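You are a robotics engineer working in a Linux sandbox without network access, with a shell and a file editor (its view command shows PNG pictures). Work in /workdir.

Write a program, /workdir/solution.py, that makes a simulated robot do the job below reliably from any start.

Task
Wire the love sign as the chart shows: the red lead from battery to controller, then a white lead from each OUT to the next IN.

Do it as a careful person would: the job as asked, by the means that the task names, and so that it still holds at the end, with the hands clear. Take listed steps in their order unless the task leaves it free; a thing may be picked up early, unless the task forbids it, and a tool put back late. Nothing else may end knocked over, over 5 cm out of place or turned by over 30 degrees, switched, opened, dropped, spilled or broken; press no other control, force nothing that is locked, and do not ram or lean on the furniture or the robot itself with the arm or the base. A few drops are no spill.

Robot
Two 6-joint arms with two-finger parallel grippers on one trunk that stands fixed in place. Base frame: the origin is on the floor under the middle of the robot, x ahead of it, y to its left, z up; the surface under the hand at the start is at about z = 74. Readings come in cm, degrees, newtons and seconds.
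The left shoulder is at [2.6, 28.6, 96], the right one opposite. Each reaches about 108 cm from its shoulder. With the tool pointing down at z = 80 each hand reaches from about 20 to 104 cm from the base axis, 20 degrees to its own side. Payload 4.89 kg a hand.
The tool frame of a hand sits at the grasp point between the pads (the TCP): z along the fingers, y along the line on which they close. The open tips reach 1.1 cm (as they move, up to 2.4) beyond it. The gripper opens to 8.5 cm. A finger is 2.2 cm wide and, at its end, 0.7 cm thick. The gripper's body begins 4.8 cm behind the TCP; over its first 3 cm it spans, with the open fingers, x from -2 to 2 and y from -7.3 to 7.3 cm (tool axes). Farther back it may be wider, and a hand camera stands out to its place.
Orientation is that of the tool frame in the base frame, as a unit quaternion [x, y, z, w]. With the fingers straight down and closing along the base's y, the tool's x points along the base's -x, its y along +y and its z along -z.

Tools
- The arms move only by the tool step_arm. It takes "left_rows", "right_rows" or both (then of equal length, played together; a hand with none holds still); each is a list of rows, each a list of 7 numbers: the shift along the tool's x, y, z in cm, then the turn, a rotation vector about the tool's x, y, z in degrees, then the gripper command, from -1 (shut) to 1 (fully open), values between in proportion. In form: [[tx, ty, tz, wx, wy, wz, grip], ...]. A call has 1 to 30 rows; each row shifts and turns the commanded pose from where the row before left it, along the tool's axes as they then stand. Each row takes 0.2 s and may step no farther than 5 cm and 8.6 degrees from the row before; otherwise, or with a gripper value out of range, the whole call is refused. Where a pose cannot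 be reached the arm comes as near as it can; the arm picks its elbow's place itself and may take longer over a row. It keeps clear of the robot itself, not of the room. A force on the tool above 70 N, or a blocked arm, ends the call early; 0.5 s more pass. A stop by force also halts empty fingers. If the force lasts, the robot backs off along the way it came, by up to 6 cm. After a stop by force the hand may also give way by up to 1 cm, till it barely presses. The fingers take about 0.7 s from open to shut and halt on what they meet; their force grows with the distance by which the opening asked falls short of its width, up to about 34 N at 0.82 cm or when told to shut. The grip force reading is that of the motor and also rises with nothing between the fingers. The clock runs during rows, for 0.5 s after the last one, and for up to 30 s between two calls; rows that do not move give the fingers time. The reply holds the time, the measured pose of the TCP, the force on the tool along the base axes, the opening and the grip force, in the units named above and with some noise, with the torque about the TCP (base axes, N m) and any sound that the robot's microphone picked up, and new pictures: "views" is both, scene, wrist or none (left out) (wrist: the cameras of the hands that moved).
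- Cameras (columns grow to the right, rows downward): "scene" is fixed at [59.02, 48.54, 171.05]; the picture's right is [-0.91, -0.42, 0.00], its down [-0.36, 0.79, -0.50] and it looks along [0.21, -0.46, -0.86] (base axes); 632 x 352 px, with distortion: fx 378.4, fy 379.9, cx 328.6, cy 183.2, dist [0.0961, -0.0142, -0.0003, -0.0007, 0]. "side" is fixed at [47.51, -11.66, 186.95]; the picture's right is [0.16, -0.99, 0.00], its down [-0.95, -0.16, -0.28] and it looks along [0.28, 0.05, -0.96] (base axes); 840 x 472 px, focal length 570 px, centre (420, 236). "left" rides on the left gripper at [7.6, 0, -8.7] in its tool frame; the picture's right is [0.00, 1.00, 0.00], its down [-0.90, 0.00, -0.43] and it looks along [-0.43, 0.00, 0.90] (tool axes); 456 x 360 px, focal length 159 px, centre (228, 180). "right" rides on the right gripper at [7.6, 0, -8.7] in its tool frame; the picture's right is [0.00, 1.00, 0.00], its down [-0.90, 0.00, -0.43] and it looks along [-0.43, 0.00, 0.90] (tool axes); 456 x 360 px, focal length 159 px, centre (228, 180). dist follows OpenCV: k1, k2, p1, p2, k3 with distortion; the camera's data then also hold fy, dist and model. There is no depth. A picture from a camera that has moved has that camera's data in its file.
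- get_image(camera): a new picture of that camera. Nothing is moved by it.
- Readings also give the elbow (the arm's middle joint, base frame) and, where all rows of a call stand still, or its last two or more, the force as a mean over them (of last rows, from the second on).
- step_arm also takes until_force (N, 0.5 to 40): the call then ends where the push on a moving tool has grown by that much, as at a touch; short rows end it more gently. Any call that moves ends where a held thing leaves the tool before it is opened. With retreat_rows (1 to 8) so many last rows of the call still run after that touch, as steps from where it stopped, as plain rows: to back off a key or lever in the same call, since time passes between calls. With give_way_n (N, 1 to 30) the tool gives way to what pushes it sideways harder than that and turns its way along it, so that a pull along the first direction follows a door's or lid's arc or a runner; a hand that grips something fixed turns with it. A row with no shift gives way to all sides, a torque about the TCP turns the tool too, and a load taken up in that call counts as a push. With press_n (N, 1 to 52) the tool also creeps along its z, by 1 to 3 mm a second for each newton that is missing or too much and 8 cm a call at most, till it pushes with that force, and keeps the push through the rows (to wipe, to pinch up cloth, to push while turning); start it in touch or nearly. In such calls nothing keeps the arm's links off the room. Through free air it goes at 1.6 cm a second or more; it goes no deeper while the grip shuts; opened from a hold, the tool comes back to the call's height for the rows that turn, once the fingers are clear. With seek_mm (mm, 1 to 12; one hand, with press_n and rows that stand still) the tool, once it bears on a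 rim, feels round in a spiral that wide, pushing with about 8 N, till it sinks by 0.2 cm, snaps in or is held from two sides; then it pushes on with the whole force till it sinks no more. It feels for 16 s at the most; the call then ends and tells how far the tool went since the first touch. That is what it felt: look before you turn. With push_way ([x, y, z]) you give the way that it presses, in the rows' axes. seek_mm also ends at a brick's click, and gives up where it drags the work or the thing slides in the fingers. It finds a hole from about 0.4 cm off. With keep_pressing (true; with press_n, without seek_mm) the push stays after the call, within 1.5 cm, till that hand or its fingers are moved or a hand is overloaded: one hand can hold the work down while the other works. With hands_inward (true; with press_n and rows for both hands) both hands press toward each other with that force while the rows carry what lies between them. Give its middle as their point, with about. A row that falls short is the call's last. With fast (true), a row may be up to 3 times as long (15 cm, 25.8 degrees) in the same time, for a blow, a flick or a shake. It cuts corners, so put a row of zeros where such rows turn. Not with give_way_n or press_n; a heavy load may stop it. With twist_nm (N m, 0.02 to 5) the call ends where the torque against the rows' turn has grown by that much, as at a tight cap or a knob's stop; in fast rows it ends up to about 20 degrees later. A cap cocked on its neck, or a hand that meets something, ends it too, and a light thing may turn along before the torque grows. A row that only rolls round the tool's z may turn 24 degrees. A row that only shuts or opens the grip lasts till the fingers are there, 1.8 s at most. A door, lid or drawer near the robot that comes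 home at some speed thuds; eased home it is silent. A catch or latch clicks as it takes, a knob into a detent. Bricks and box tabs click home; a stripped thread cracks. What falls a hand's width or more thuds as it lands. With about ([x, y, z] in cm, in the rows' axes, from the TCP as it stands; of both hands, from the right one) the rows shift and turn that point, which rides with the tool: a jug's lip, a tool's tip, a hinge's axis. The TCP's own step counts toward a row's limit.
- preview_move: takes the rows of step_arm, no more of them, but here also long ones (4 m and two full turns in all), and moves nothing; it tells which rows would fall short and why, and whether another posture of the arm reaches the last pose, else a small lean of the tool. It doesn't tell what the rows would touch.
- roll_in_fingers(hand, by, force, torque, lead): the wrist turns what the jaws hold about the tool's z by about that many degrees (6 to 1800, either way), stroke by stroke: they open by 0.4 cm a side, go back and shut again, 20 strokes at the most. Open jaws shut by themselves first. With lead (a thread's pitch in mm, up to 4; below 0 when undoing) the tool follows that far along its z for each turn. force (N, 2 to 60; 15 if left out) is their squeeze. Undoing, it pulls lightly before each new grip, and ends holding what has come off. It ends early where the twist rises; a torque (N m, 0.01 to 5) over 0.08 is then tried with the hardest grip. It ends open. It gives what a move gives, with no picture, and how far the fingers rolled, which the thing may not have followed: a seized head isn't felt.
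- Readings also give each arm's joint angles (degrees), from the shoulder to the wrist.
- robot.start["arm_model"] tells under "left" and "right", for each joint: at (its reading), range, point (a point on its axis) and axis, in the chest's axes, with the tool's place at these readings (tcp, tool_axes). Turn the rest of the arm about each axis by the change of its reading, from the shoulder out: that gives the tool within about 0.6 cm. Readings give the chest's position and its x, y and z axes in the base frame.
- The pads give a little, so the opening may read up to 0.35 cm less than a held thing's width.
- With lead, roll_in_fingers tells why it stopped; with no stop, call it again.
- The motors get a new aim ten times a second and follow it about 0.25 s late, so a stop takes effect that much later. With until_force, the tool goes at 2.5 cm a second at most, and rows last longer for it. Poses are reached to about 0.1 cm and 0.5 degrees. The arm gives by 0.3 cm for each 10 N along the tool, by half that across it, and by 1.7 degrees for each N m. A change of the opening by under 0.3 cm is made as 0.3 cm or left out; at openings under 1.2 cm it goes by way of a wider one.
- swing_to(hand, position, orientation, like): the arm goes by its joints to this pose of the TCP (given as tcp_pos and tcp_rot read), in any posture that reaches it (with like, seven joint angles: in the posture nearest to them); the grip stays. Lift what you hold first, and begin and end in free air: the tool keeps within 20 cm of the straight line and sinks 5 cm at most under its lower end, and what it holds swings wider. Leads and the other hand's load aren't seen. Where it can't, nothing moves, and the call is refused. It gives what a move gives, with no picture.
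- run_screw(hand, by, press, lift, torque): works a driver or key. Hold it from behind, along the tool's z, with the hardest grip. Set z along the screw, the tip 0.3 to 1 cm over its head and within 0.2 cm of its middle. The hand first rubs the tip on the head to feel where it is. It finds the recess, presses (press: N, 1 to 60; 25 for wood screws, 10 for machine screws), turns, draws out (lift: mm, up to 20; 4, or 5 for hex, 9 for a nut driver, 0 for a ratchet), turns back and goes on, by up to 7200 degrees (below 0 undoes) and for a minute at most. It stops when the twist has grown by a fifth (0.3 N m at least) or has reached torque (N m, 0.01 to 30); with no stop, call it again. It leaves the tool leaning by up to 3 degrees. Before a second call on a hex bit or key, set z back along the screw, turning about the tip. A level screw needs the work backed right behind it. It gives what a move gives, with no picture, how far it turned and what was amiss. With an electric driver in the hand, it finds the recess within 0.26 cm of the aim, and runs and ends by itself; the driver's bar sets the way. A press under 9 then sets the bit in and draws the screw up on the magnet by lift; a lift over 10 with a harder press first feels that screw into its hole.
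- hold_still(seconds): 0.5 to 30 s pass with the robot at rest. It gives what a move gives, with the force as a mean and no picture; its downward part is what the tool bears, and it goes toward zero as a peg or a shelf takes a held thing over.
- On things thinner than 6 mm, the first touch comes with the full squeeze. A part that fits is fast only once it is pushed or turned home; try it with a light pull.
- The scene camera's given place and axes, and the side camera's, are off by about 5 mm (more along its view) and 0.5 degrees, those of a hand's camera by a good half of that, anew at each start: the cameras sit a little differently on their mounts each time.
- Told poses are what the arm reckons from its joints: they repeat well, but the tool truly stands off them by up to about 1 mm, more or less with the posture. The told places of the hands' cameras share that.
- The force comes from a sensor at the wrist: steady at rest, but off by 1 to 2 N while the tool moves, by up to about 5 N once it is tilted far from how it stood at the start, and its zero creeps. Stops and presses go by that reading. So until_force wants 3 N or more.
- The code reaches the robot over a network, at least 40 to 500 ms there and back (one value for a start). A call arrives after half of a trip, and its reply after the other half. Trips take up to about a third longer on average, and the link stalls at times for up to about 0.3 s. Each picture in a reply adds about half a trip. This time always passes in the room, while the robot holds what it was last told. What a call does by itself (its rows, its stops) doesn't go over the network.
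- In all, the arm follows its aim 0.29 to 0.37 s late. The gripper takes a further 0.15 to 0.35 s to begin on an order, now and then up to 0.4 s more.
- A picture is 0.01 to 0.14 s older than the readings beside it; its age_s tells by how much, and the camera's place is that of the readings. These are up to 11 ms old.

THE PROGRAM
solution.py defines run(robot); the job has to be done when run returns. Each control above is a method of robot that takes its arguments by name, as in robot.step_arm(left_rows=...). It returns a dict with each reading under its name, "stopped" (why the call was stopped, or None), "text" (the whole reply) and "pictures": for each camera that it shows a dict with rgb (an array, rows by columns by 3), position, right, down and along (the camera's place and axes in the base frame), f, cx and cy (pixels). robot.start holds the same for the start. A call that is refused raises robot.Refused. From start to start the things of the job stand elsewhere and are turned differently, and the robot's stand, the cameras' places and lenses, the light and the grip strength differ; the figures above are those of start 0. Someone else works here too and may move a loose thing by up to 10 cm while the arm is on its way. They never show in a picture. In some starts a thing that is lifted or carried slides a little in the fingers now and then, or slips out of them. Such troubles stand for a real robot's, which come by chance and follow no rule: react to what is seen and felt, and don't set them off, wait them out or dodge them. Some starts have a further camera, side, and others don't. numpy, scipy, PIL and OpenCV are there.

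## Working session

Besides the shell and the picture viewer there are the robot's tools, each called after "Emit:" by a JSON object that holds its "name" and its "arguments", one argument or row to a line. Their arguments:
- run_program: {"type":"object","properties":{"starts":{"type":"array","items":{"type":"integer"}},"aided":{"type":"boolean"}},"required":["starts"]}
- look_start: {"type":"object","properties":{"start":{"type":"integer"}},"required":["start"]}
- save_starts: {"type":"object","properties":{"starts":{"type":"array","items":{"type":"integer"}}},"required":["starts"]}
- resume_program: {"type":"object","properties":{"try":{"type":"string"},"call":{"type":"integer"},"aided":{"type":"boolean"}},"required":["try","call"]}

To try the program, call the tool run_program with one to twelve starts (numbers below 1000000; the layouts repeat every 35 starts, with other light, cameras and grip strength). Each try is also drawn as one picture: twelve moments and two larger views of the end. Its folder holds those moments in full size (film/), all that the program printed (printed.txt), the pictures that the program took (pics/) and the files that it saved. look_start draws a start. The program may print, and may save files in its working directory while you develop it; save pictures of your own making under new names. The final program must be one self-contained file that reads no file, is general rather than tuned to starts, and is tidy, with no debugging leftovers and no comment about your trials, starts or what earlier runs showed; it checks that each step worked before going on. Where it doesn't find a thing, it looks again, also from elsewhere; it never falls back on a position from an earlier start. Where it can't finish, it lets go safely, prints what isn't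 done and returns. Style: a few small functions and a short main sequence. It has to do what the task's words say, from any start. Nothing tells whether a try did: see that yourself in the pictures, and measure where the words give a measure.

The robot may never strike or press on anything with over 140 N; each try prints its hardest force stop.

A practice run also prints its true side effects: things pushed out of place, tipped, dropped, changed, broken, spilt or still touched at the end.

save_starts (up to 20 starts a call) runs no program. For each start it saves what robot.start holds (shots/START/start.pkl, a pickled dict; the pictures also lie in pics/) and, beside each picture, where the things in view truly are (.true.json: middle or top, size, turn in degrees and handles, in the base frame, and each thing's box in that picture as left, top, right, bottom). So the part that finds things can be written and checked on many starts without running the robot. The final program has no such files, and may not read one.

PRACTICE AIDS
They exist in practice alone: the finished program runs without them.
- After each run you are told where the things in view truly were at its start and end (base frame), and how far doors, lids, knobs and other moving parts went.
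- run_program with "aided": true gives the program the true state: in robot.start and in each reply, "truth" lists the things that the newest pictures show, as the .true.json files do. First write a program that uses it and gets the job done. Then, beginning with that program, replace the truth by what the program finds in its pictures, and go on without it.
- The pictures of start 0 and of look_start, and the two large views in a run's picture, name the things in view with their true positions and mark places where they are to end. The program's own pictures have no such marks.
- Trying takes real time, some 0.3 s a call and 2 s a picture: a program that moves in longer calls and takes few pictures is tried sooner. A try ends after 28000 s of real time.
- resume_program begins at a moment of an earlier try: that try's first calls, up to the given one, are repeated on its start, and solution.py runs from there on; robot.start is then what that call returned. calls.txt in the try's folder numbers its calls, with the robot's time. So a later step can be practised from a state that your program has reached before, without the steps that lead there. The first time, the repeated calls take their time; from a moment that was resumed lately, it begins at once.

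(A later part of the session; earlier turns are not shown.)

```bash
cd /workdir && cat src/sol.py
```

```text
"""Wire the love sign: the red lead from battery to controller, then a white lead from each OUT to the next IN."""
from collections import namedtuple
from functools import partial
from itertools import product

import cv2
import numpy as np
from scipy.optimize import least_squares
from scipy.spatial.transform import Rotation

# Lengths are in cm, angles in degrees, forces in newtons.
TABLE_GUESS = 74.0
BOX_WIDTH, BOX_HEIGHT, LETTER_SETBACK, LETTER_HEIGHT = 11.8, 5.2, 6.0, 24.0
SOCKET_HEIGHT, SOCKET_PITCH, RING_RADIUS = 2.2, 6.5, 1.0
PLUG_RADIUS, PLUG_HALF, PIN_LENGTH, PLUG_TAIL, HOME_DEPTH = 0.7, 1.5, 1.0, 2.5, 2.1
CORD_RADIUS, CORD_LENGTH = 0.22, 25.0
ARM_LENGTH, ARM_OFFSET, WRIST_LINK, WRIST_TO_TCP = 79.5, 13.3, 10.0, 24.2
FULL_OPENING, NARROW_OPENING, GRIP_DEPTH = 8.5, 2.4, 1.85
PLUG_GRIP, CORD_GRIP = (1.15, 1.6), (0.1, 0.43)
LEAN, HOLD_BACK, PLUG_SAG = 5.0, 0.35, 0.12
HANG_HEIGHT, LANDING_DISTANCE, LOOP_DEPTH = 34.0, 24.7, 17.0
ATTEMPTS = 14
CELL, CORD_STEP = 0.125, 0.5
UP = np.array([0.0, 0.0, 1.0])
GRIPPER_CORNERS = np.array([(x, side * y, z) for side in (-1, 1) for x in (-1.3, 1.3) for y, z in ((2.0, 0.6), (2.4, -4.0), (4.0, -4.4), (4.6, -5.6))]
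                           + [(10.5, -2.5, -10.0), (10.5, 2.5, -10.0)])
CLOSE_VIEWS = ((4.5, -5.5, 5.0, LEAN), (4.5, 5.5, 5.0, LEAN), (5.5, -3.5, 6.0, 30.0))
WIDE_VIEWS = ((15.0, -5.0, 9.0, 30.0), (15.0, 9.0, 9.0, 30.0), (15.0, -14.0, 9.0, 30.0))
BOXES = ("battery", "controller", "l", "o", "v", "e")

Plug = namedtuple("Plug", "point yaw score")
Ring = namedtuple("Ring", "point red pixel")
Lead = namedtuple("Lead", "plug path far clutter")
Hold = namedtuple("Hold", "hand point yaw roll back lead")


class Setback(Exception):
    """A step did not work."""


def heading(yaw):
    yaw = np.radians(yaw)
    return np.stack([np.cos(yaw), np.sin(yaw), 0 * yaw], -1)


def bearing(vector):
    return np.degrees(np.arctan2(vector[..., 1], vector[..., 0]))


def wrap(angle):
    return (angle + 180.0) % 360.0 - 180.0


def gap(a, b):
    return np.linalg.norm((a - b)[..., :2], axis=-1)


def placed(offsets, point, yaw):
    """Points given as (ahead, left) of a place on the table, in the base frame."""
    return point + offsets[..., :1] * heading(yaw) + offsets[..., 1:2] * heading(yaw + 90.0)


def lattice(ahead, left):
    return np.array(list(product(ahead, left)), float)


# ---------------------------------------------------------------- seeing

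class Camera:
    """A hand camera's picture, with its pose corrected by the mount's error."""

    def __init__(self, picture, mount):
        axes = np.array([picture["right"], picture["down"], picture["along"]], float)
        self.picture, self.rgb = picture, picture["rgb"]
        self.position = np.asarray(picture["position"], float) + mount[:3] @ axes
        self.axes = Rotation.from_rotvec(mount[3:], degrees=True).as_matrix() @ axes
        self.f, self.centre = picture["f"], np.array([picture["cx"], picture["cy"]]) - 0.5

    def project(self, points):
        local = (points - self.position) @ self.axes.T
        return self.centre + self.f * local[..., :2] / np.maximum(local[..., 2:], 1e-3)

    def meet(self, pixels, point, normal):
        rays = ((pixels - self.centre) / self.f) @ self.axes[:2] + self.axes[2]
        return self.position + rays * ((point - self.position) @ normal / (rays @ normal))[..., None]


def ring_centre(camera, outline, level, facing):
    """The middle of an outline, if it is a circle of a socket ring's size on an upright face."""
    rough = camera.meet(outline.mean(0), level * UP, UP)
    if not 0 < (rough - camera.position) @ camera.axes[2] < 60:
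        return None
    edge = camera.meet(outline, rough, heading(facing))
    flat = np.c_[edge @ heading(facing + 90.0), edge[:, 2]].astype(np.float32)
    middle, sizes, _ = cv2.fitEllipse(flat)
    if min(sizes) < 1.6 * RING_RADIUS or max(sizes) > 2.6 * RING_RADIUS:
        return None
    if abs(cv2.contourArea(flat) / (np.pi * sizes[0] * sizes[1] / 4) - 1) > 0.03:
        return None
    return (rough @ heading(facing)) * heading(facing) + middle[0] * heading(facing + 90.0) + middle[1] * UP


def find_rings(camera, level, facing=0.0):
    """The empty sockets in a picture: bright rings with a dark hole, at the given height."""
    zoom, found, rings = 3, [], []
    bright = cv2.resize(camera.rgb[..., 0], None, fx=zoom, fy=zoom, interpolation=cv2.INTER_CUBIC)
    for threshold in range(55, 200, 15):
        contours, tree = cv2.findContours((bright > threshold).astype(np.uint8), cv2.RETR_CCOMP, cv2.CHAIN_APPROX_NONE)
        for contour, (_, _, child, parent) in zip(contours, tree[0] if contours else []):
            if parent >= 0 or child < 0 or not 30 < len(contour) < 500:
                continue
            if not 0.02 < cv2.contourArea(contours[child]) / cv2.contourArea(contour) < 0.2:
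                continue
            outline = (contour[:, 0] + 0.5) / zoom - 0.5
            centre = ring_centre(camera, outline, level, facing)
            if centre is not None:
                u, v = np.round(0.65 * outline + 0.35 * outline.mean(0)).astype(int).T
                colour = np.median(camera.rgb[v, u], 0)
                found.append([*camera.project(centre), colour[1] < 0.7 * colour[0]])
    found = np.array(found)
    while len(found):
        same = gap(found, found[0]) < 3
        pixel, red = np.median(found[same, :2], 0), found[same, 2].mean() > 0.5
        rings.append(Ring(camera.meet(pixel, level * UP, UP), red, pixel))
        found = found[~same]
    return rings


class Row:
    """The line of the boxes' front faces, with the sockets in order from the battery's OUT on."""

    def __init__(self, sockets):
        self.sockets, self.filled = np.array(sockets), np.zeros(len(sockets), bool)
        inner = self.sockets[1:-1]
        self.facing = np.median([bearing(a - b) for a, b in zip(inner, inner[4:])]) - 90.0
        self.inward, self.left = heading(self.facing), heading(self.facing + 90.0)
        self.face = np.median(inner @ self.inward)
        self.level = np.median(inner[:, 2])
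        self.table = self.level - SOCKET_HEIGHT

    def depth(self, points):
        return self.face - points @ self.inward

    def beside(self, points, margin):
        reach = (BOX_WIDTH + SOCKET_PITCH) / 2 + margin
        along = points @ self.left
        return (along < self.sockets[0] @ self.left + reach) & (along > self.sockets[-1] @ self.left - reach)

    def hides(self, points, eye):
        share = self.depth(eye) / np.maximum(self.depth(eye) - self.depth(points), 1e-3)
        crossing = eye + (points - eye) * share[..., None]
        return (self.depth(points) < 0.1) & (self.beside(points, 0.5) | self.beside(crossing, 0.5))

    def seat(self, index):
        return self.sockets[index] - PLUG_HALF * self.inward

    def locate(self, rings, index):
        """Take a socket's place from the ring that belongs to it; false if none does."""
        for ring in rings:
            if np.abs((self.sockets - ring.point) @ self.left).argmin() == index and gap(ring.point, self.sockets[index]) < 12.0:
                self.sockets[index] = ring.point
                return True
        return False

    def seated(self, plug):
        aside = np.abs((self.sockets[self.filled] - plug.point) @ self.left)
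        return self.depth(plug.point) < 3.0 and abs(wrap(plug.yaw - self.facing)) < 45 and np.any(aside < 1.8)

    def among_loops(self, points):
        """Which points lie where the finished leads run."""
        middles = self.sockets.reshape(-1, 2, 3).mean(1)[self.filled[::2] & self.filled[1::2]]
        aside = np.abs((points[..., None, :] - middles) @ self.left)
        return np.any(aside < 5.0, -1) & (self.depth(points) < LOOP_DEPTH)

    def blocks(self, points):
        depth, height = self.depth(points), points[..., 2] - self.table
        inside = (depth < 0.3) & (height < BOX_HEIGHT + 0.3) | (depth < -LETTER_SETBACK) & (height < LETTER_HEIGHT)
        return bool(np.any(inside & self.beside(points, 1.0)))


class Map:
    """The table seen from above: how strongly each cell looks like a red or a white lead."""

    def __init__(self, cameras, row, height=0.5):
        middle = row.sockets.mean(0)
        self.corner = np.array([middle[0] - 38.0, middle[1] - 72.0, row.table + height])
        cells = self.corner + CELL * np.moveaxis(np.mgrid[:int(52 / CELL), :int(144 / CELL), :1][..., 0], 0, -1)
        nearest = np.full(cells.shape[:2], np.inf)
        self.layers = {red: np.zeros(cells.shape[:2], np.float32) for red in (True, False)}
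        for camera in cameras:
            pixels = camera.project(cells).astype(np.float32)
            above_fingers = (pixels > 0).all(-1) & (pixels < [camera.rgb.shape[1] - 1, camera.centre[1] + 12]).all(-1)
            distance = np.linalg.norm(cells - camera.position, axis=-1)
            better = above_fingers & ~row.hides(cells, camera.position) & (distance < nearest)
            nearest[better] = distance[better]
            view = cv2.remap(camera.rgb, pixels, None, cv2.INTER_CUBIC, borderMode=cv2.BORDER_REPLICATE)
            for red, layer in self.contrast(view).items():
                self.layers[red][better] = layer[better]

    @staticmethod
    def contrast(view):
        ground = cv2.medianBlur(view, int(5.5 / CELL) | 1).astype(np.float32) + 1
        view = cv2.GaussianBlur(view.astype(np.float32), None, 0.6) + 1
        disc = cv2.getStructuringElement(cv2.MORPH_ELLIPSE, (int(3.0 / CELL) | 1,) * 2)
        grey = np.maximum(ground[..., 1], cv2.morphologyEx(view[..., 1], cv2.MORPH_OPEN, disc))
        red = ground[..., 1] / ground[..., 0] - view[..., 1] / view[..., 0]
        return {True: np.clip((red - 0.06) / 0.25, 0, 1), False: np.clip((view[..., 1] / grey - 1.05) / 0.22, 0, 1)}

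    def pixels(self, points):
        return ((points - self.corner)[..., 1::-1] / CELL).astype(np.float32)

    def sample(self, layer, points):
        pixels = self.pixels(points)
        return cv2.remap(layer, pixels.reshape(-1, *pixels.shape[-2:]), None, cv2.INTER_LINEAR).reshape(pixels.shape[:-1])

    def lead(self, plug, path, far):
        """A lead, with a way to look up where all the others lie."""
        others, body = np.maximum(*self.layers.values()), lattice((-PLUG_HALF, PLUG_HALF), (0.0,))
        for points, width in [(path, 1.0)] + [(placed(body, end.point, end.yaw), 2.0) for end in (plug, far) if end]:
            cv2.polylines(others, [self.pixels(points).round().astype(np.int32)], False, 0, int(width / CELL))
        return Lead(plug, path, far, partial(self.sample, others))

    def fit_plug(self, layer, point, yaw):
        """Slide and turn the outline of a plug until it lies best on the layer."""
        spots = lattice(np.arange(-3.6, 3.7, 0.15), np.arange(-1.125, 1.2, 0.15))
        ahead, aside = spots[:, 0], np.abs(spots[:, 1])
        body = (np.abs(ahead) < PLUG_HALF) & (aside < PLUG_RADIUS)
        tail = (ahead < -PLUG_HALF) & (aside < np.where(ahead > -PLUG_TAIL, 0.3, CORD_RADIUS))
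        pin = (ahead > PLUG_HALF) & (ahead < PLUG_HALF + PIN_LENGTH + 0.2) & (aside < 0.4)
        weights = np.where(body | tail, 1.0, np.where(pin, 0.0, np.where(np.abs(ahead) > 2.4, -0.3, -0.7)))
        weights /= weights[weights > 0].sum()
        moves = np.array(list(product((0, -1, 1), repeat=3)), float)
        for size in (0.3, 0.3, 0.2, 0.2, 0.1, 0.1, 0.05, 0.05, 0.025):
            points, yaws = placed(size * moves, point, yaw), yaw + 30 * size * moves[:, 2]
            scores = self.sample(layer, placed(spots, points[:, None], yaws[:, None])) @ weights
            point, yaw = points[scores.argmax()], yaws[scores.argmax()]
        return Plug(point, wrap(yaw), scores.max())

    def plugs(self, red):
        layer = self.layers[red]
        disc = cv2.getStructuringElement(cv2.MORPH_ELLIPSE, (int(1.3 / CELL) | 1,) * 2).astype(np.float32)
        solid = cv2.GaussianBlur(cv2.filter2D(layer, -1, disc / disc.sum()), None, 0.4 / CELL)
        peaks = np.argwhere((solid > 0.55) & (solid == cv2.dilate(solid, disc.astype(np.uint8))))
        fits = [self.fit_plug(layer, self.corner + CELL * np.r_[peak, 0], yaw)
                for peak in peaks for yaw in np.arange(0.0, 360.0, 60.0)]
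        plugs = []
        for fit in sorted(fits, key=lambda fit: -fit.score):
            if fit.score > 0.62 and all(gap(fit.point, plug.point) > 1.3 for plug in plugs):
                plugs.append(fit)
        return plugs

    def trace(self, red, start, ends):
        """Follow the cord from one plug; gives its path and which of the other plugs it runs into, if any."""
        layer = cv2.GaussianBlur(self.layers[red], None, 0.1 / CELL)
        paths = (start.point - PLUG_TAIL * heading(start.yaw))[None, None]
        yaws, costs = np.array([start.yaw + 180.0]), np.zeros(1)
        turns = np.array([0.0, -5.0, 5.0, -11.0, 11.0, -18.0, 18.0])
        options = []
        for count in range(1, int(1.15 * CORD_LENGTH / CORD_STEP)):
            yaws = (yaws[:, None] + turns).ravel()
            points = np.repeat(paths[:, -1], len(turns), 0) + CORD_STEP * heading(yaws)
            strength = self.sample(layer, points)
            costs = (costs[:, None] + (turns / 25) ** 2).ravel() + (1 - strength) ** 2
            order = np.argsort(costs)
            keys = np.round(points[order, :2] / 0.3) @ [1e6, 1e3] + np.round(yaws[order] % 360 / 10)
            keep = order[np.sort(np.unique(keys, return_index=True)[1])[:500]]
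            paths = np.concatenate([paths[keep // len(turns)], points[keep, None]], 1)
            yaws, costs = yaws[keep], costs[keep]
            if count == int(0.94 * CORD_LENGTH / CORD_STEP):
                visible = np.flatnonzero(self.sample(layer, paths[0]) > 0.4).max(initial=0)
                options.append((costs[0] + 5.0, paths[0, :visible + 1], None))
            for end in ends:
                miss = gap(paths[:, -1], end.point - PLUG_TAIL * heading(end.yaw))
                total = costs + (miss / 0.4) ** 2 + (wrap(yaws - end.yaw) / 25) ** 2
                total += ((count * CORD_STEP - CORD_LENGTH) / 1.5) ** 2
                options.append((total.min(), paths[total.argmin()], end))
        return min(options, key=lambda option: option[0])[1:]

    def follow(self, red, start, plugs):
        """Trace a cord, but believe only in a far plug whose own cord leads back."""
        end = start
        while True:
            plugs = [plug for plug in plugs if plug is not end]
            path, end = self.trace(red, start, plugs)
            if end is None or self.trace(red, end, [start] + [plug for plug in plugs if plug is not end])[1] is start:
                return path, end


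def calibrate(pictures, level, facing):
    """The camera mount's error and the rings' places that agree best with all the pictures."""
    rings, sights = [], []
    for number, picture in enumerate(pictures):
        camera = Camera(picture, np.zeros(6))
        for ring in find_rings(camera, level, facing):
< truncated lines 296-507 >
..., row.level, row.facing), index):
            return True
    return False


def back_box(cell, index):
    """Slide a socket's box square against the rail, which has to hold it against the plug."""
    row = cell.row
    middle = row.sockets[index] + (-1) ** index * SOCKET_PITCH / 2 * row.left + 0.8 * UP
    hand = cell.nearest(middle)
    hand.opening = 7.0
    hand.go([middle - 5.5 * row.inward + 8.0 * UP, middle - 5.5 * row.inward], row.facing, 15.0)
    for _ in range(6):
        hand.move(middle + (row.depth(middle) - 0.6) * row.inward, lean=15.0, pace=0.3, until_force=20.0)
        if row.depth(hand.point) < 1.15:
            break
    row.sockets[index] += (hand.point - middle) @ row.inward * row.inward + 1.0 * row.inward
    hand.go([hand.point - 2.0 * row.inward, hand.point - 2.0 * row.inward + 5.0 * UP], lean=15.0)
    hand.opening = NARROW_OPENING
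    if not find_socket(hand, row, index, CLOSE_VIEWS) or abs(row.depth(row.sockets[index])) > 0.5:
        raise Setback("a box does not stand against the rail")
    return True


# ---------------------------------------------------------------- choosing

def view_table(cell, point):
    row = cell.row
    place = point + (row.depth(point) - 13.5) * row.inward + cell.sidestep * row.left
    return cell.nearest(place).look_from(np.r_[place[:2], row.table + 22.0], row.facing, 10.0)


def survey(cell, red):
    """The leads of one colour that lie loose, once for each of their plugs."""
    row = cell.row
    places = np.linspace(row.sockets[0] + 13.0 * row.left, row.sockets[-1] - 13.0 * row.left, 5)
    if cell.hands[0].parked:
        places = places[::-1]
    table = Map([view_table(cell, place) for place in places], row)
    cell.surveyed = [plug for plug in table.plugs(red) if not row.seated(plug)]
    return [table.lead(plug, *table.follow(red, plug, cell.surveyed)) for plug in cell.surveyed]


def plugged_leads(cell, camera, sockets):
    """The leads in some sockets, each with its free plug if it has one; plugs that lie as surveyed are not theirs."""
    row, table, red = cell.row, Map([camera], cell.row), sockets[0] < 2
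    tails = [camera.meet(camera.project(row.seat(index) - PLUG_TAIL * row.inward), table.corner, UP) for index in sockets]
    ends = [Plug(tail + PLUG_TAIL * row.inward, row.facing, 1.0) for tail in tails]
    loose = [plug for plug in table.plugs(red) if not row.seated(plug)
             and not any(gap(plug.point, old.point) < 1.0 and abs(wrap(plug.yaw - old.yaw)) < 25 for old in cell.surveyed)]
    traces = [table.follow(red, end, ends + loose) for end in ends]
    return [table.lead(next((plug for plug in loose if plug is found), None), path[::-1], end)
            for end, (path, found) in zip(ends, traces)]


def fits(hand, row, point, yaw, roll=0.0):
    """Whether the hand reaches there and keeps clear of the boxes and letters."""
    return hand.reaches(point, yaw, roll) and not row.blocks(point + hand.posture(point, yaw, LEAN, roll)[0].apply(GRIPPER_CORNERS))


def takers_for(cell, index):
    """The hands that reach a socket."""
    seat = cell.row.seat(index) - HOLD_BACK * cell.row.inward
    return [hand for hand in cell.hands if hand.reaches(seat, cell.row.facing)] or [cell.nearest(seat)]


def holds_on(cell, lead):
    """The ways to grip a lead: by its plug, upright or rolled away from the boxes, or by the cord some way back from it."""
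    places = [(lead.path[i], bearing(lead.path[i - 2] - lead.path[i + 2]), 0.0, PLUG_TAIL + i * CORD_STEP)
              for i in range(3, len(lead.path) - 12, 2)]
    if lead.plug:
        places += [(lead.plug.point - HOLD_BACK * heading(lead.plug.yaw), lead.plug.yaw, roll, 0.0) for roll in (0.0, 10.0, -10.0)]
    for hand, (point, yaw, roll, back) in product(cell.hands, places):
        point = np.r_[point[:2], cell.row.table + PLUG_RADIUS]
        if fits(hand, cell.row, point, yaw, roll):
            yield Hold(hand, point, yaw, roll, back, lead)


def hold_cost(cell, index, hold):
    """Prefer a plug that lies in the open, in reach of the socket's hand, on the lead farthest left."""
    row, between_fingers = cell.row, lattice(np.arange(-1.25, 1.3, 0.125), np.arange(-2.0, 2.1, 0.25))
    crowding = np.mean(hold.lead.clutter(placed(between_fingers, hold.point, hold.yaw)) > 0.5)
    return (700 * crowding + 120 * (hold.back > 0) + 3 * hold.back + 40 * (hold.hand not in takers_for(cell, index))
            + 5 * abs(hold.roll) + 100 * (hold.lead.far is None) + 80 * row.among_loops(hold.point)
            + 150 * sum(gap(hold.point, point) < 2.0 for point in cell.tried)
            - 3 * hold.lead.path.mean(0) @ row.left + 0.2 * gap(hold.point, hold.hand.base))


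def place_costs(cell, index, lead, places):
    """For some (point, yaw) places of a lead's plug, best first, how hard it would be to take it there for a socket."""
    row, takers = cell.row, takers_for(cell, index)
    spots = lattice(np.arange(-16.0, 3.1, 0.25), np.arange(-5.0, 5.1, 0.25))
    weights = np.where(spots[:, 0] < -3.0, 0.3 * np.exp(-(spots[:, 1] / 2.0) ** 2), np.exp(-(spots[:, 1] / 3.5) ** 2))
    costs = 2.5 * np.arange(len(places))
    for number, (point, yaw) in enumerate(places):
        point = np.r_[point[:2], row.table + PLUG_RADIUS]
        costs[number] += 1400 * np.average(lead.clutter(placed(spots, point, yaw)), weights=weights)
        for aside in (-2.5, 2.5):
            costs[number] += 120 * (not any(fits(hand, row, point + aside * heading(yaw + 90.0), yaw) for hand in takers))
    return costs


def best_hold(cell, index, leads, extra_costs):
    options = [(hold_cost(cell, index, hold) + extra, hold) for lead, extra in zip(leads, extra_costs) for hold in holds_on(cell, lead)]
    if not options:
        raise Setback("no lead lies where it can be taken")
    return min(options, key=lambda option: option[0])[1]


# ---------------------------------------------------------------- handling

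def take(cell, hold, red):
    """Grip a lead, a plug only after a closer look; gives how far above their nominal height the fingers shut."""
    row, hand, point, yaw = cell.row, cell.use(hold.hand), hold.point, hold.yaw
    cell.tried.append(point)
    hand.opening = NARROW_OPENING
    hand.go(point + 8.5 * UP, yaw)
    if hold.back == 0:
        table = Map([hand.look()], row, PLUG_RADIUS)
        plug = table.fit_plug(table.layers[red], hold.lead.plug.point, yaw)
        point, yaw = np.r_[(plug.point - HOLD_BACK * heading(plug.yaw))[:2], point[2]], plug.yaw
        if plug.score < 0.3 or gap(point, hold.point) > 1.2:
            raise Setback("the plug is no longer where it was")
    angles = yaw, 0.0 if hold.back else LEAN, hold.roll
    hand.go([point + 3.0 * UP, point + 1.4 * UP], *angles)
    hand.move(point - 0.5 * UP, *angles, pace=0.15, until_force=4.0)
    if hold.back == 0 and hold.roll == 0:
        hand.go(hand.point + 0.08 * UP)
    hand.shut(CORD_GRIP if hold.back else PLUG_GRIP)
    return hand.point[2] - point[2]


def draw_out(hand, row, lead):
    """Pull a held lead along the table until it is clear of the boxes and out from under the finished loops."""
    touched = lead.clutter(placed(lattice((-0.75, 0.0, 0.75), (-0.75, 0.0, 0.75)), lead.path[:, None], 0.0)).max(1) > 0.5
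    start, caught = hand.point, lead.path[touched & row.among_loops(lead.path)]
    end = start + 3.0 * UP - max(0.0, 9.0 - row.depth(start)) * row.inward
    hand.carry([start + 3.0 * UP, end])
    if len(caught):
        way = start - caught.mean(0)
        way = heading(bearing(way - max(0.0, way @ row.inward) * row.inward))
        while row.among_loops(end - np.outer(np.arange(CORD_LENGTH + 9.0), way)).any():
            end = end + way + 0.15 * UP
        hand.carry(hand.within_reach(end), pace=0.5, until_force=5.0)


def lay(hand, row, end, yaw):
    """Lift the held lead clear, then lay it out straight behind the fingers, which end at the given place."""
    top = row.table + HANG_HEIGHT
    path = [np.r_[(end - 24.0 * (h / 28.0) ** 2 * heading(yaw))[:2], row.table + h] for h in np.arange(28.0, end[2] - row.table, -2.0)]
    hand.carry(hand.within_reach(np.r_[hand.point[:2], top]))
    hand.carry(np.r_[path[0][:2], top], yaw)
    hand.robot.hold_still(seconds=2.0)
    hand.carry(path + [end])


def push_in(hand, row):
    hand.move(hand.point + (row.depth(hand.point) - PLUG_HALF - HOLD_BACK + 1.2) * row.inward, pace=0.15, until_force=22.0)


def push_home(hand, row, index, rise):
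    """Push the held plug into a socket, rocking it if it sticks, and let go; false, still holding it, if it did not click."""
    if not find_socket(hand, row, index, CLOSE_VIEWS):
        return False
    ready = row.seat(index) - (HOLD_BACK + PIN_LENGTH + 0.8) * row.inward + (rise + PLUG_SAG) * UP
    hand.carry(ready + 1.5 * UP, row.facing)
    for lift in (0.0, 0.25, -0.25):
        hand.carry(ready + lift * UP)
        hand.go(ready + lift * UP)
        push_in(hand, row)
        for dip in (0.0, 3.0, 3.0, -9.0):
            if not hand.clicked:
                hand.press(row.inward, 24.0, hand.point + (HOLD_BACK + PLUG_HALF + PIN_LENGTH / 2) * row.inward, dip)
        if hand.clicked:
            row.filled[index] = True
            hand.let_go()
            return True
    hand.go([ready, ready - 3.0 * row.inward + 3.0 * UP], pace=1.0)
    return False


def plug_first(cell, index):
    """Plug a loose lead into an OUT socket with its other end laid ready, or else lay it where that can be done."""
    row, leads = cell.row, survey(cell, index < 2)
    end, yaws = row.sockets[index] - 5.5 * row.inward + 3.0 * UP, row.facing + np.array([65, 70, 60, 75, 80, 57, 85])
    landing_costs = partial(place_costs, cell, index + 1, places=[(end - LANDING_DISTANCE * heading(yaw), yaw + 193.0) for yaw in yaws])
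    hold = best_hold(cell, index, leads, [landing_costs(lead).min() for lead in leads])
    hand, rise = hold.hand, take(cell, hold, index < 2)
    draw_out(hand, row, hold.lead)
    if hold.back == 0 and hand in takers_for(cell, index):
        lay(hand, row, end, yaws[landing_costs(hold.lead).argmin()])
        if push_home(hand, row, index, rise):
            return
    yaw = row.facing - 90.0 * hand.sign
    places = [((row.face - depth) * row.inward + ahead * heading(yaw), yaw) for ahead, depth in product((4, 0, 8), (19, 17, 21, 15, 12))]
    point = places[place_costs(cell, index, hold.lead, places).argmin()][0] - hold.back * heading(yaw)
    lay(hand, row, np.r_[point[:2], hold.point[2] + rise + 0.1], yaw)
    hand.let_go()


def plug_second(cell, index, lead):
    """Plug in the free end of a lead that is plugged in next door, or else move it to where that can be done."""
    row, hold = cell.row, best_hold(cell, index, [lead], [0.0])
    hand, rise = hold.hand, take(cell, hold, index < 2)
    hand.carry(hand.point + 4.0 * UP + 1.5 * heading(bearing(row.sockets[index] - hand.point)))
    if hold.back == 0 and hand in takers_for(cell, index) and push_home(hand, row, index, rise):
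        return
    anchor, side = row.sockets[index ^ 1] - 5.5 * row.inward, (-1) ** index
    yaws = row.facing + side * np.array([115, 125, 105, 135, 100, 145, 160])
    places = [(anchor + distance * heading(yaw), yaw - 15.0 * side) for distance, yaw in product((21.0, 17.0), yaws)]
    point, yaw = places[place_costs(cell, index, lead, places).argmin()]
    point = np.r_[(point - hold.back * heading(yaw))[:2], hold.point[2] + rise + 0.1]
    hand.carry([point + 4.0 * UP, point], yaw)
    hand.let_go()


def correct(cell, index, plug, pull):
    """Grip a plug that sits in a socket, and either pull it out and lay it down or push it back to the rail."""
    row, hand = cell.row, cell.use(takers_for(cell, index)[0])
    point = np.r_[(plug.point - HOLD_BACK * row.inward)[:2], row.level]
    hand.opening = NARROW_OPENING
    hand.go([point + 6.0 * UP, point], row.facing)
    hand.shut(PLUG_GRIP)
    if pull:
        hand.carry([point - 3.0 * row.inward, point - 8.0 * row.inward - (SOCKET_HEIGHT - PLUG_RADIUS - 0.2) * UP], pace=1.0)
    else:
        push_in(hand, row)
    hand.let_go()


def plug_in_socket(cell, camera, index):
    """The plug that sits in a socket; none if the socket is seen to be empty."""
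    row, plug = cell.row, None
    if row.filled[index]:
        raised = Map([camera], row, SOCKET_HEIGHT)
        fits = [raised.fit_plug(raised.layers[index < 2], row.seat(index) - back * row.inward, row.facing) for back in (0, 2, 4)]
        plug = next((fit for fit in fits if fit.score > 0.6 and abs(wrap(fit.yaw - row.facing)) < 25), None)
    if plug and row.depth(plug.point) < HOME_DEPTH:
        return plug
    if (row.locate(find_rings(camera, row.level, row.facing), index)
            or find_socket(cell.nearest(row.sockets[index]), row, index, WIDE_VIEWS + (() if plug else CLOSE_VIEWS))):
        row.filled[index] = False
        return None
    if not plug:
        raise Setback("a socket is not in sight")
    return plug


def advance(cell, out):
    """Look at an OUT and the IN after it and do the next thing that they need; true once a lead joins them."""
    row, camera = cell.row, view_table(cell, cell.row.sockets[out + 1] - 5.0 * cell.row.left)
    plugs = {index: plug_in_socket(cell, camera, index) for index in (out, out + 1)}
    filled = [index for index, plug in plugs.items() if plug]
    for index, plug in plugs.items():
        if plug and row.depth(plug.point) >= HOME_DEPTH:
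            return correct(cell, index, plug, pull=False)
        if not plug and row.depth(row.sockets[index]) > 0.8:
            return not back_box(cell, index)
    if not filled:
        return plug_first(cell, out)
    leads = plugged_leads(cell, camera, filled)
    if len(filled) == 1:
        return plug_second(cell, filled[0] ^ 1, leads[0])
    if any(lead.plug for lead in leads):
        return correct(cell, out + 1, plugs[out + 1], pull=True)
    return True


def persist(step, cell, *arguments):
    """Repeat a step until it reports success; after a setback, put down what is held and look from elsewhere."""
    cell.tried, cell.sidestep = [], 0.0
    for attempt in range(ATTEMPTS):
        try:
            if step(cell, *arguments):
                return True
        except Setback as setback:
            print("Trying again:", setback)
            cell.sidestep = (4.0, -4.0, 0.0)[attempt % 3]
            for hand in cell.hands:
                if hand.opening == 0.0:
                    hand.put_down(cell.row)
    return False


def run(robot):
    cell, wired = Cell(robot), [False] * 5
    if persist(find_row, cell) and persist(back_box, cell, 9) and persist(back_box, cell, 0):
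        for link in 2 * list(range(5)):
            if link == 0 or wired[0]:
                wired[link] = persist(advance, cell, 2 * link)
    for hand in cell.hands:
        hand.park()
    for link in np.flatnonzero(~np.array(wired)):
        print(f"Not done: the lead from {BOXES[link]} to {BOXES[link + 1]}")
```

```bash
cd /workdir && cat build.sh src/debug.py tmp/stat.py tmp/ed.py; ls runs
```

```text
#!/bin/bash
cd /workdir
if [ "$1" = final ]; then cp src/sol.py solution.py; else cat src/sol.py src/debug.py > solution.py; fi
python -c "import solution" && wc -l src/sol.py


# ================================================================ DEV ONLY
import functools, time as _time
np.set_printoptions(precision=2, suppress=True, linewidth=200)
_S = {"t": 0.0, "n": 0, "calls": 0}
def _short(v):
    if isinstance(v, Hand): return v.side
    if isinstance(v, Plug): return "plug(%.2f,%.2f,%.0f,s%.2f)" % (*v.point[:2], v.yaw, v.score)
    if isinstance(v, (Row, Cell, Map, Lead)): return ""
    if isinstance(v, Hold): return "hold(%s %.2f,%.2f,%.0f back %.1f roll %.0f)" % (v.hand.side, *v.point[:2], v.yaw, v.back, v.roll)
    if isinstance(v, (float, np.floating)): return "%.2f" % v
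    if isinstance(v, np.ndarray): return str(v) if v.size < 8 else "."
    return str(v)[:60]
def _wrap(name):
    f = globals()[name]
    @functools.wraps(f)
    def g(*a, **k):
        print("[%.0f c%d] %s" % (_S["t"], _S["calls"], name), *[_short(v) for v in a])
        r = f(*a, **k)
        if r is not None and not isinstance(r, (list, Map)): print("     ->", name, _short(r))
        return r
    globals()[name] = g
for _n in "find_row back_box take lay push_home plug_first plug_second draw_out correct advance".split():
    if _n in globals(): _wrap(_n)
_cal = calibrate
def calibrate(*a):
    r = _cal(*a); print("calibrate", r); return r
_send = Hand.send
def _send2(self, rows, **o):
    _send(self, rows, **o); r = self.reply; _S["t"] = r["time"]
    if o or r["stopped"] or r.get("heard") or len(rows) == 1:
        print("     send", self.side, self.point, "F", self.read("contact_force"), "w", self.read("grip_width"), ("touch" if "changed by" in (r["stopped"] or "") else (r["stopped"] or "")[:90]), r.get("heard") or "")
Hand.send = _send2
_move = Hand.move
def _move2(self, points, *a, **k):
    ok = _move(self, points, *a, **k)
    e = self.point - np.atleast_2d(points)[-1]
    if ok and np.linalg.norm(e) > 0.5: print("     SHORT", self.side, np.atleast_2d(points)[-1], e, self.read("joint angles"))
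    return ok
Hand.move = _move2
_trace, _plugs = Map.follow, Map.plugs
def _draw(M):
    im = np.stack([np.maximum(*M.layers.values()), M.layers[False], M.layers[False]], -1); im = (np.clip(im, 0, 1) * 200).astype(np.uint8).copy()
    px = lambda p: tuple(np.round((p - M.corner)[1::-1] / CELL).astype(int).tolist())
    for p in M._P: cv2.arrowedLine(im, px(p.point), px(p.point + 4 * heading(p.yaw)), (0, 255, 0), 1, tipLength=.3)
    for path, end in M._T: cv2.polylines(im, [np.array([px(q) for q in path])], False, (0, 160, 255) if end else (255, 255, 0), 1)
    cv2.imwrite(M._name, im[::-1, ::-1, ::-1])
def _plugs2(self, red, *a):
    r = _plugs(self, red, *a); _S["n"] += 1
    self._P, self._T, self._name = r, [], "map%02d.png" % _S["n"]
    print("     map%02d" % _S["n"], *[_short(p)[4:] for p in r if p.point[0] < self.corner[0] + 35.7]); _draw(self)
    return r
def _trace2(self, *a):
    r = _trace(self, *a)
    if hasattr(self, "_T"): self._T.append(r[:2]); _draw(self)
    return r
Map.plugs, Map.follow = _plugs2, _trace2
class _Count:
    def __init__(self, robot): self._r = robot
    def __getattr__(self, n):
        v = getattr(self._r, n)
        if n in ("step_arm", "get_image", "hold_still"): _S["calls"] += 1
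        return v
_run = run
def run(robot):
    t = _time.time(); _run(_Count(robot)); print("END sim %.0f s real %.0f s calls %d" % (_S["t"], _time.time() - t, _S["calls"]))

_fs = find_socket
def find_socket(hand, row, index, *a):
    c = _S["calls"]; r = _fs(hand, row, index, *a); print("     socket", index, row.sockets[index], r, "looks", (_S["calls"] - c) // 2); return r
import builtins as _b
_LOG = []
def print(*a):
    _LOG.append(" ".join(map(str, a)))
    open("log.txt", "a").write(_LOG[-1] + "\n")
    if _LOG[-1].startswith("Trying") and _LOG.count(_LOG[-1]) > 3: return
    if _LOG[-1].startswith(("Trying", "Not done", "END")) or "correct" in _LOG[-1] or "push_home False" in _LOG[-1] or "pop" in _LOG[-1] or "thud" in _LOG[-1]: _b.print("[%.0f] " % _S["t"] + _LOG[-1][:130])

_pis = plug_in_socket
def plug_in_socket(cell, camera, index):
    r = _pis(cell, camera, index); print("     in", index, _short(r) if r else cell.row.sockets[index]); return r
_pc = place_costs
def place_costs(cell, index, lead, places):
    r = _pc(cell, index, lead, places); print("     costs", _short(lead.plug), r.round().astype(int)); return r

_pi = push_in
def push_in(hand, row):
    if "truth" in hand.robot.start:
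        r = hand.robot.get_image(camera=hand.side)
        print("     TRUE", hand.side, [(np.round(np.array(t["centre"]) - hand.point, 2).tolist(), t["centre"][2], t["centre"][1], t.get("tilt")) for t in r.get("truth", []) if "plug" in t["name"] and gap(np.array(t["centre"]), hand.point) < 2])
    _pi(hand, row)
import re,sys,glob
for d in sorted(glob.glob('/workdir/runs/'+sys.argv[1]+'_*'),key=lambda d:int(d.split('start')[1])):
    t=open(d+'/log.txt').read()
    pushes=[b.split('-> push_home')[0] for b in t.split('] push_home')[1:]]
    n=[len(re.findall(r'send',p))-1 for p in pushes]
    takes=re.findall(r'take  hold\((\w)\w+ \S+ back ([\d.]+)',t)
    print(d.split('/')[-1],'takes',''.join(h.upper() if float(b) else h for h,b in takes),'sends',''.join(map(str,n)),'looks',''.join(re.findall(r'looks (\d)',t)),'rise',max([0]+list(map(float,re.findall(r"-> take (\S+)",t)))),'short',t.count('SHORT'),'land',[min(map(int,c.split())) for c in re.findall(r'draw_out.*\n(?:.*send.*\n|.*SHORT.*\n)*.*costs.*\[(.*)\]',t)])
class Ed:
    def __init__(s,p='/workdir/src/sol.py'): s.p=p; s.t=open(p).read()
    def rep(s,a,b,n=1):
        assert s.t.count(a)==n,(s.t.count(a),a); s.t=s.t.replace(a,b)
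    def between(s,a,b,new):
        i=s.t.index(a); j=s.t.index(b,i) if b else len(s.t); s.t=s.t[:i]+new+s.t[j:]
    def save(s): open(s.p,'w').write(s.t)
003_start0
004_start0
005_start0
006_start15
007_start10
007_start13
007_start17
007_start21
007_start25
007_start32
007_start33
007_start4
008_start0
009_start0
009_start1
009_start2
009_start3
010_start2
011_start2
011_start3
011_start4
011_start5
011_start6
011_start7
011_start8
011_start9
012_start10
012_start11
012_start12
012_start13
012_start14
012_start15
012_start16
012_start17
012_start18
012_start19
012_start6
012_start8
013_start19
014_start19
015_start14
016_start17
017_start14
017_start20
017_start21
017_start22
017_start23
017_start24
017_start25
017_start26
017_start27
017_start6
018_start14
019_start26
020_start26
021_start28
021_start29
021_start30
021_start31
021_start32
021_start33
021_start34
```

```bash
cd /workdir && sed -n 290,512p src/sol.py
```

```text
    """The camera mount's error and the rings' places that agree best with all the pictures."""
    rings, sights = [], []
    for number, picture in enumerate(pictures):
        camera = Camera(picture, np.zeros(6))
        for ring in find_rings(camera, level, facing):
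            if np.linalg.norm(ring.point - camera.position) < 32:
                same = [i for i, known in enumerate(rings) if gap(known.point, ring.point) < 2.5] or [len(rings)]
                rings += [ring] * (same[0] == len(rings))
                sights.append((number, same[0], ring.pixel))
    if len(sights) < len(rings) + 6:
        raise Setback("too few sockets are in sight")

    def misses(values):
        cameras, points = [Camera(picture, values[:6]) for picture in pictures], values[7:].reshape(-1, 3)
        pixels = [cameras[number].project(points[i]) - pixel for number, i, pixel in sights]
        return np.r_[np.ravel(pixels) / 0.25, values[:6] / 0.27, (points[:, 2] - values[6]) / 0.01]

    values = least_squares(misses, np.r_[np.zeros(6), level, np.ravel([r.point for r in rings])], loss="soft_l1").x
    return values[:6], values[6]


# ---------------------------------------------------------------- moving

class Hand:
    """One arm, steered by the point between its fingertips and the tool's yaw, forward lean and sideways roll."""

    def __init__(self, robot, side):
        self.robot, self.side, self.reply = robot, side, robot.start
        self.sign = 1.0 if side == "left" else -1.0
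        self.base = np.add(robot.start["chest position"], robot.start["arm_model"][side]["point"][0])
        self.home = self.base + [44.0, 13.0 * self.sign, 6.0]
        self.yaw, self.lean, self.roll, self.mount = 0.0, 0.0, 0.0, np.zeros(6)
        self.opening, self.widths, self.sounds = FULL_OPENING, None, ""

    def read(self, name):
        return np.array(self.reply[f"{self.side}_{name}"], float)

    @property
    def rotation(self):
        return Rotation.from_quat(self.read("tcp_rot"))

    @property
    def point(self):
        return self.read("tcp_pos") + self.rotation.apply(GRIP_DEPTH * UP)

    @property
    def clicked(self):
        return self.sounds.rfind("snap") > self.sounds.rfind("pop")

    def arm_plane(self, wrist):
        return bearing(wrist - self.base) + self.sign * np.degrees(np.arcsin(ARM_OFFSET / gap(wrist, self.base)))

    def posture(self, point, yaw, lean=LEAN, roll=0.0):
        """The tool's rotation at a pose, and how far it had to be tipped for the arm to reach."""
        tips = np.arange(0.0, 46.0)
        rotations = (Rotation.from_rotvec(tips[:, None] * heading(self.arm_plane(point) - 90.0), degrees=True)
                     * Rotation.from_euler("ZXY", [yaw, roll, 180.0 - lean], degrees=True))
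        fingers = rotations.apply(UP)
        wrists = point - (WRIST_TO_TCP + GRIP_DEPTH) * fingers
        links = np.cross(fingers, heading(self.arm_plane(wrists) + 90.0))
        spans = wrists - WRIST_LINK * links / np.linalg.norm(links, axis=1, keepdims=True) - self.base
        least = np.maximum(np.linalg.norm(spans, axis=1), np.hypot(ARM_LENGTH, ARM_OFFSET)).argmin()
        return rotations[least], tips[least]

    def reaches(self, point, yaw, roll=0.0):
        return self.posture(point, yaw, LEAN, roll)[1] == 0 and abs(wrap(yaw - self.arm_plane(point))) < 165

    def within_reach(self, point):
        """The point itself, or the nearest one toward the shoulder that the tipped hand can get to."""
        while self.posture(point, self.yaw)[1] > 35:
            point = point + heading(bearing(self.base - point))
        return point

    def rows_to(self, frames):
        position, rotation, rows = self.read("tcp_pos"), self.rotation, []
        for point, goal in frames:
            shift = point - goal.apply(GRIP_DEPTH * UP) - position
            turn = (rotation.inv() * goal).as_rotvec(degrees=True)
            count = int(max(np.linalg.norm(shift) / 4.9, np.linalg.norm(turn) / 8.4)) + 1
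            for _ in range(count):
                rows.append([*rotation.inv().apply(shift / count), *turn / count])
                rotation = rotation * Rotation.from_rotvec(turn / count, degrees=True)
            position = position + shift
        return rows

    def send(self, rows, **options):
        rows = [[*map(float, row), 2 * self.opening / FULL_OPENING - 1] for row in rows]
        for first in range(0, len(rows), 30):
            self.reply = self.robot.step_arm(**{f"{self.side}_rows": rows[first:first + 30]}, **options)
            self.sounds += str(self.reply.get("heard"))
            if self.reply["stopped"]:
                break

    def move(self, points, yaw=None, lean=LEAN, roll=0.0, pace=4.0, **options):
        """Go through the points, turning the tool on the way to the first; true unless stopped."""
        points, frames = np.atleast_2d(points), []
        plane = self.arm_plane(points[0])
        yaw = self.yaw if yaw is None else plane + wrap(yaw - plane)
        poses = [np.r_[self.point, self.yaw, self.lean, self.roll]] + [np.r_[point, yaw, lean, roll] for point in points]
        for a, b in zip(poses, poses[1:]):
            count = int(max(np.linalg.norm((b - a)[:3]) / pace, np.linalg.norm((b - a)[3:]) / 7.5)) + 1
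            frames += [(pose[:3], self.posture(pose[:3], *pose[3:])[0]) for pose in np.linspace(a, b, count + 1)[1:]]
        self.send(self.rows_to(frames) + [np.zeros(6)], **options)
        self.yaw, self.lean, self.roll = yaw, lean, roll
        return not self.reply["stopped"]

    def go(self, points, *angles, **options):
        if not self.move(points, *angles, **options):
            raise Setback(f"the {self.side} arm was stopped ({self.reply['stopped']})")

    def press(self, way, force, pivot, dip):
        """Push along a level way while dipping the held thing's nose about a point."""
        inverse = self.rotation.inv()
        self.send([[0.0, 0.0, 0.0, 0.0, dip / 3, 0.0]] * 3 + [np.zeros(6)] * 2, press_n=force,
                  push_way=inverse.apply(way).tolist(), about=inverse.apply(pivot - self.read("tcp_pos")).tolist())

    def shut(self, widths):
        self.opening, self.widths, self.sounds = 0.0, widths, ""
        self.send([np.zeros(6)])
        self.check_grip()

    def check_grip(self):
        if not self.widths[0] < self.read("grip_width") < self.widths[1]:
            raise Setback("the fingers do not hold the lead")

    def carry(self, points, yaw=None, pace=2.0, **options):
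        self.go(points, yaw, pace=pace, **options)
        self.check_grip()

    def let_go(self):
        self.opening = NARROW_OPENING
        self.send([np.zeros(6)])
        self.move(self.point + 7.0 * UP)

    def put_down(self, row):
        if self.read("grip_width") > CORD_GRIP[0]:
            point = self.point + max(0.0, row.depth(self.point) - 24.0) * row.inward
            self.move([point, np.r_[point[:2], row.table + PLUG_RADIUS + 0.2]], pace=0.5, until_force=5.0)
        self.let_go()

    def look(self):
        return Camera(self.robot.get_image(camera=self.side)["pictures"][self.side], self.mount)

    def look_from(self, point, yaw, lean):
        self.go(point, yaw, lean)
        return self.look()

    @property
    def parked(self):
        return gap(self.point, self.home) < 1.0

    def park(self):
        if not self.parked:
            self.move(np.r_[self.point[:2], max(self.point[2], self.home[2] - 14.0)], lean=self.lean)
            self.move(self.home, 0.0)


class Cell:
    """Both hands and what is known of the sign."""

    def __init__(self, robot):
        self.hands = [Hand(robot, "left"), Hand(robot, "right")]
        self.row, self.surveyed, self.tried, self.sidestep = None, [], [], 0.0

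    def use(self, hand):
        for other in self.hands:
            if other is not hand:
                other.park()
        return hand

    def nearest(self, point):
        return self.use(min(self.hands, key=lambda hand: gap(hand.base, point)))


# ---------------------------------------------------------------- the sign

def merged(rings):
    """One ring for each socket, from left to right; of two sights of a socket the earlier counts."""
    kept = []
    for ring in rings:
        if all(gap(ring.point, other.point) > 3.0 for other in kept):
            kept.append(ring)
    return sorted(kept, key=lambda ring: -ring.point[1])


def study_sockets(hand, sidestep):
    """Find the sockets on this hand's side and use them to calibrate its camera."""
    level = TABLE_GUESS + SOCKET_HEIGHT
    for ahead, aside in product((63.0, 53.0), (12.0, 28.0, -4.0)):
        rings = merged(find_rings(hand.look_from([ahead, aside * hand.sign, level + 14.0], 0.0, 45.0), level))
        if len(rings) >= 5:
            break
    else:
        raise Setback("the sockets are not in sight")
    middle = min((ring.point for ring in rings[1:-1]), key=lambda point: abs(point[1] - 14.0 * hand.sign)) + [0.0, sidestep, 0.0]
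    views = [(-11, 0, 8.5, 0, 45), (-8.5, 7, 5.5, -55, 30), (-8.5, -7, 5.5, 55, 30), (-6.5, 0, 6, 0, 15), (-6.5, 9 * hand.sign, 6, 0, 25)]
    pictures = [hand.look_from(middle + view[:3], *view[3:]).picture for view in views]
    hand.mount, level = calibrate(pictures, level, 0.0)
    cameras = [Camera(picture, hand.mount) for picture in pictures[::-1]]
    cameras.append(hand.look_from(middle + [-18, 16 * hand.sign, 10], 0.0, 45.0))
    return [(np.linalg.norm(ring.point - camera.position), ring) for camera in cameras for ring in find_rings(camera, level)]


def find_row(cell):
    sights = [sight for hand in cell.hands for sight in study_sockets(cell.use(hand), cell.sidestep)]
    rings = merged(ring for _, ring in sorted(sights, key=lambda sight: sight[0]))
    if [ring.red for ring in rings] != [True] * 2 + [False] * 8:
        raise Setback("the two red and eight white sockets are not all in sight")
    cell.row = Row([ring.point for ring in rings])
    return True


def find_socket(hand, row, index, views):
    """Look at an empty socket from one place after another until it is seen, and note where it is."""
    for back, aside, height, lean in views:
        camera = hand.look_from(row.sockets[index] - back * row.inward + aside * row.left + height * UP, row.facing, lean)
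        if row.locate(find_rings(camera, row.level, row.facing), index):
            return True
    return False


def back_box(cell, index):
    """Slide a socket's box square against the rail, which has to hold it against the plug."""
```

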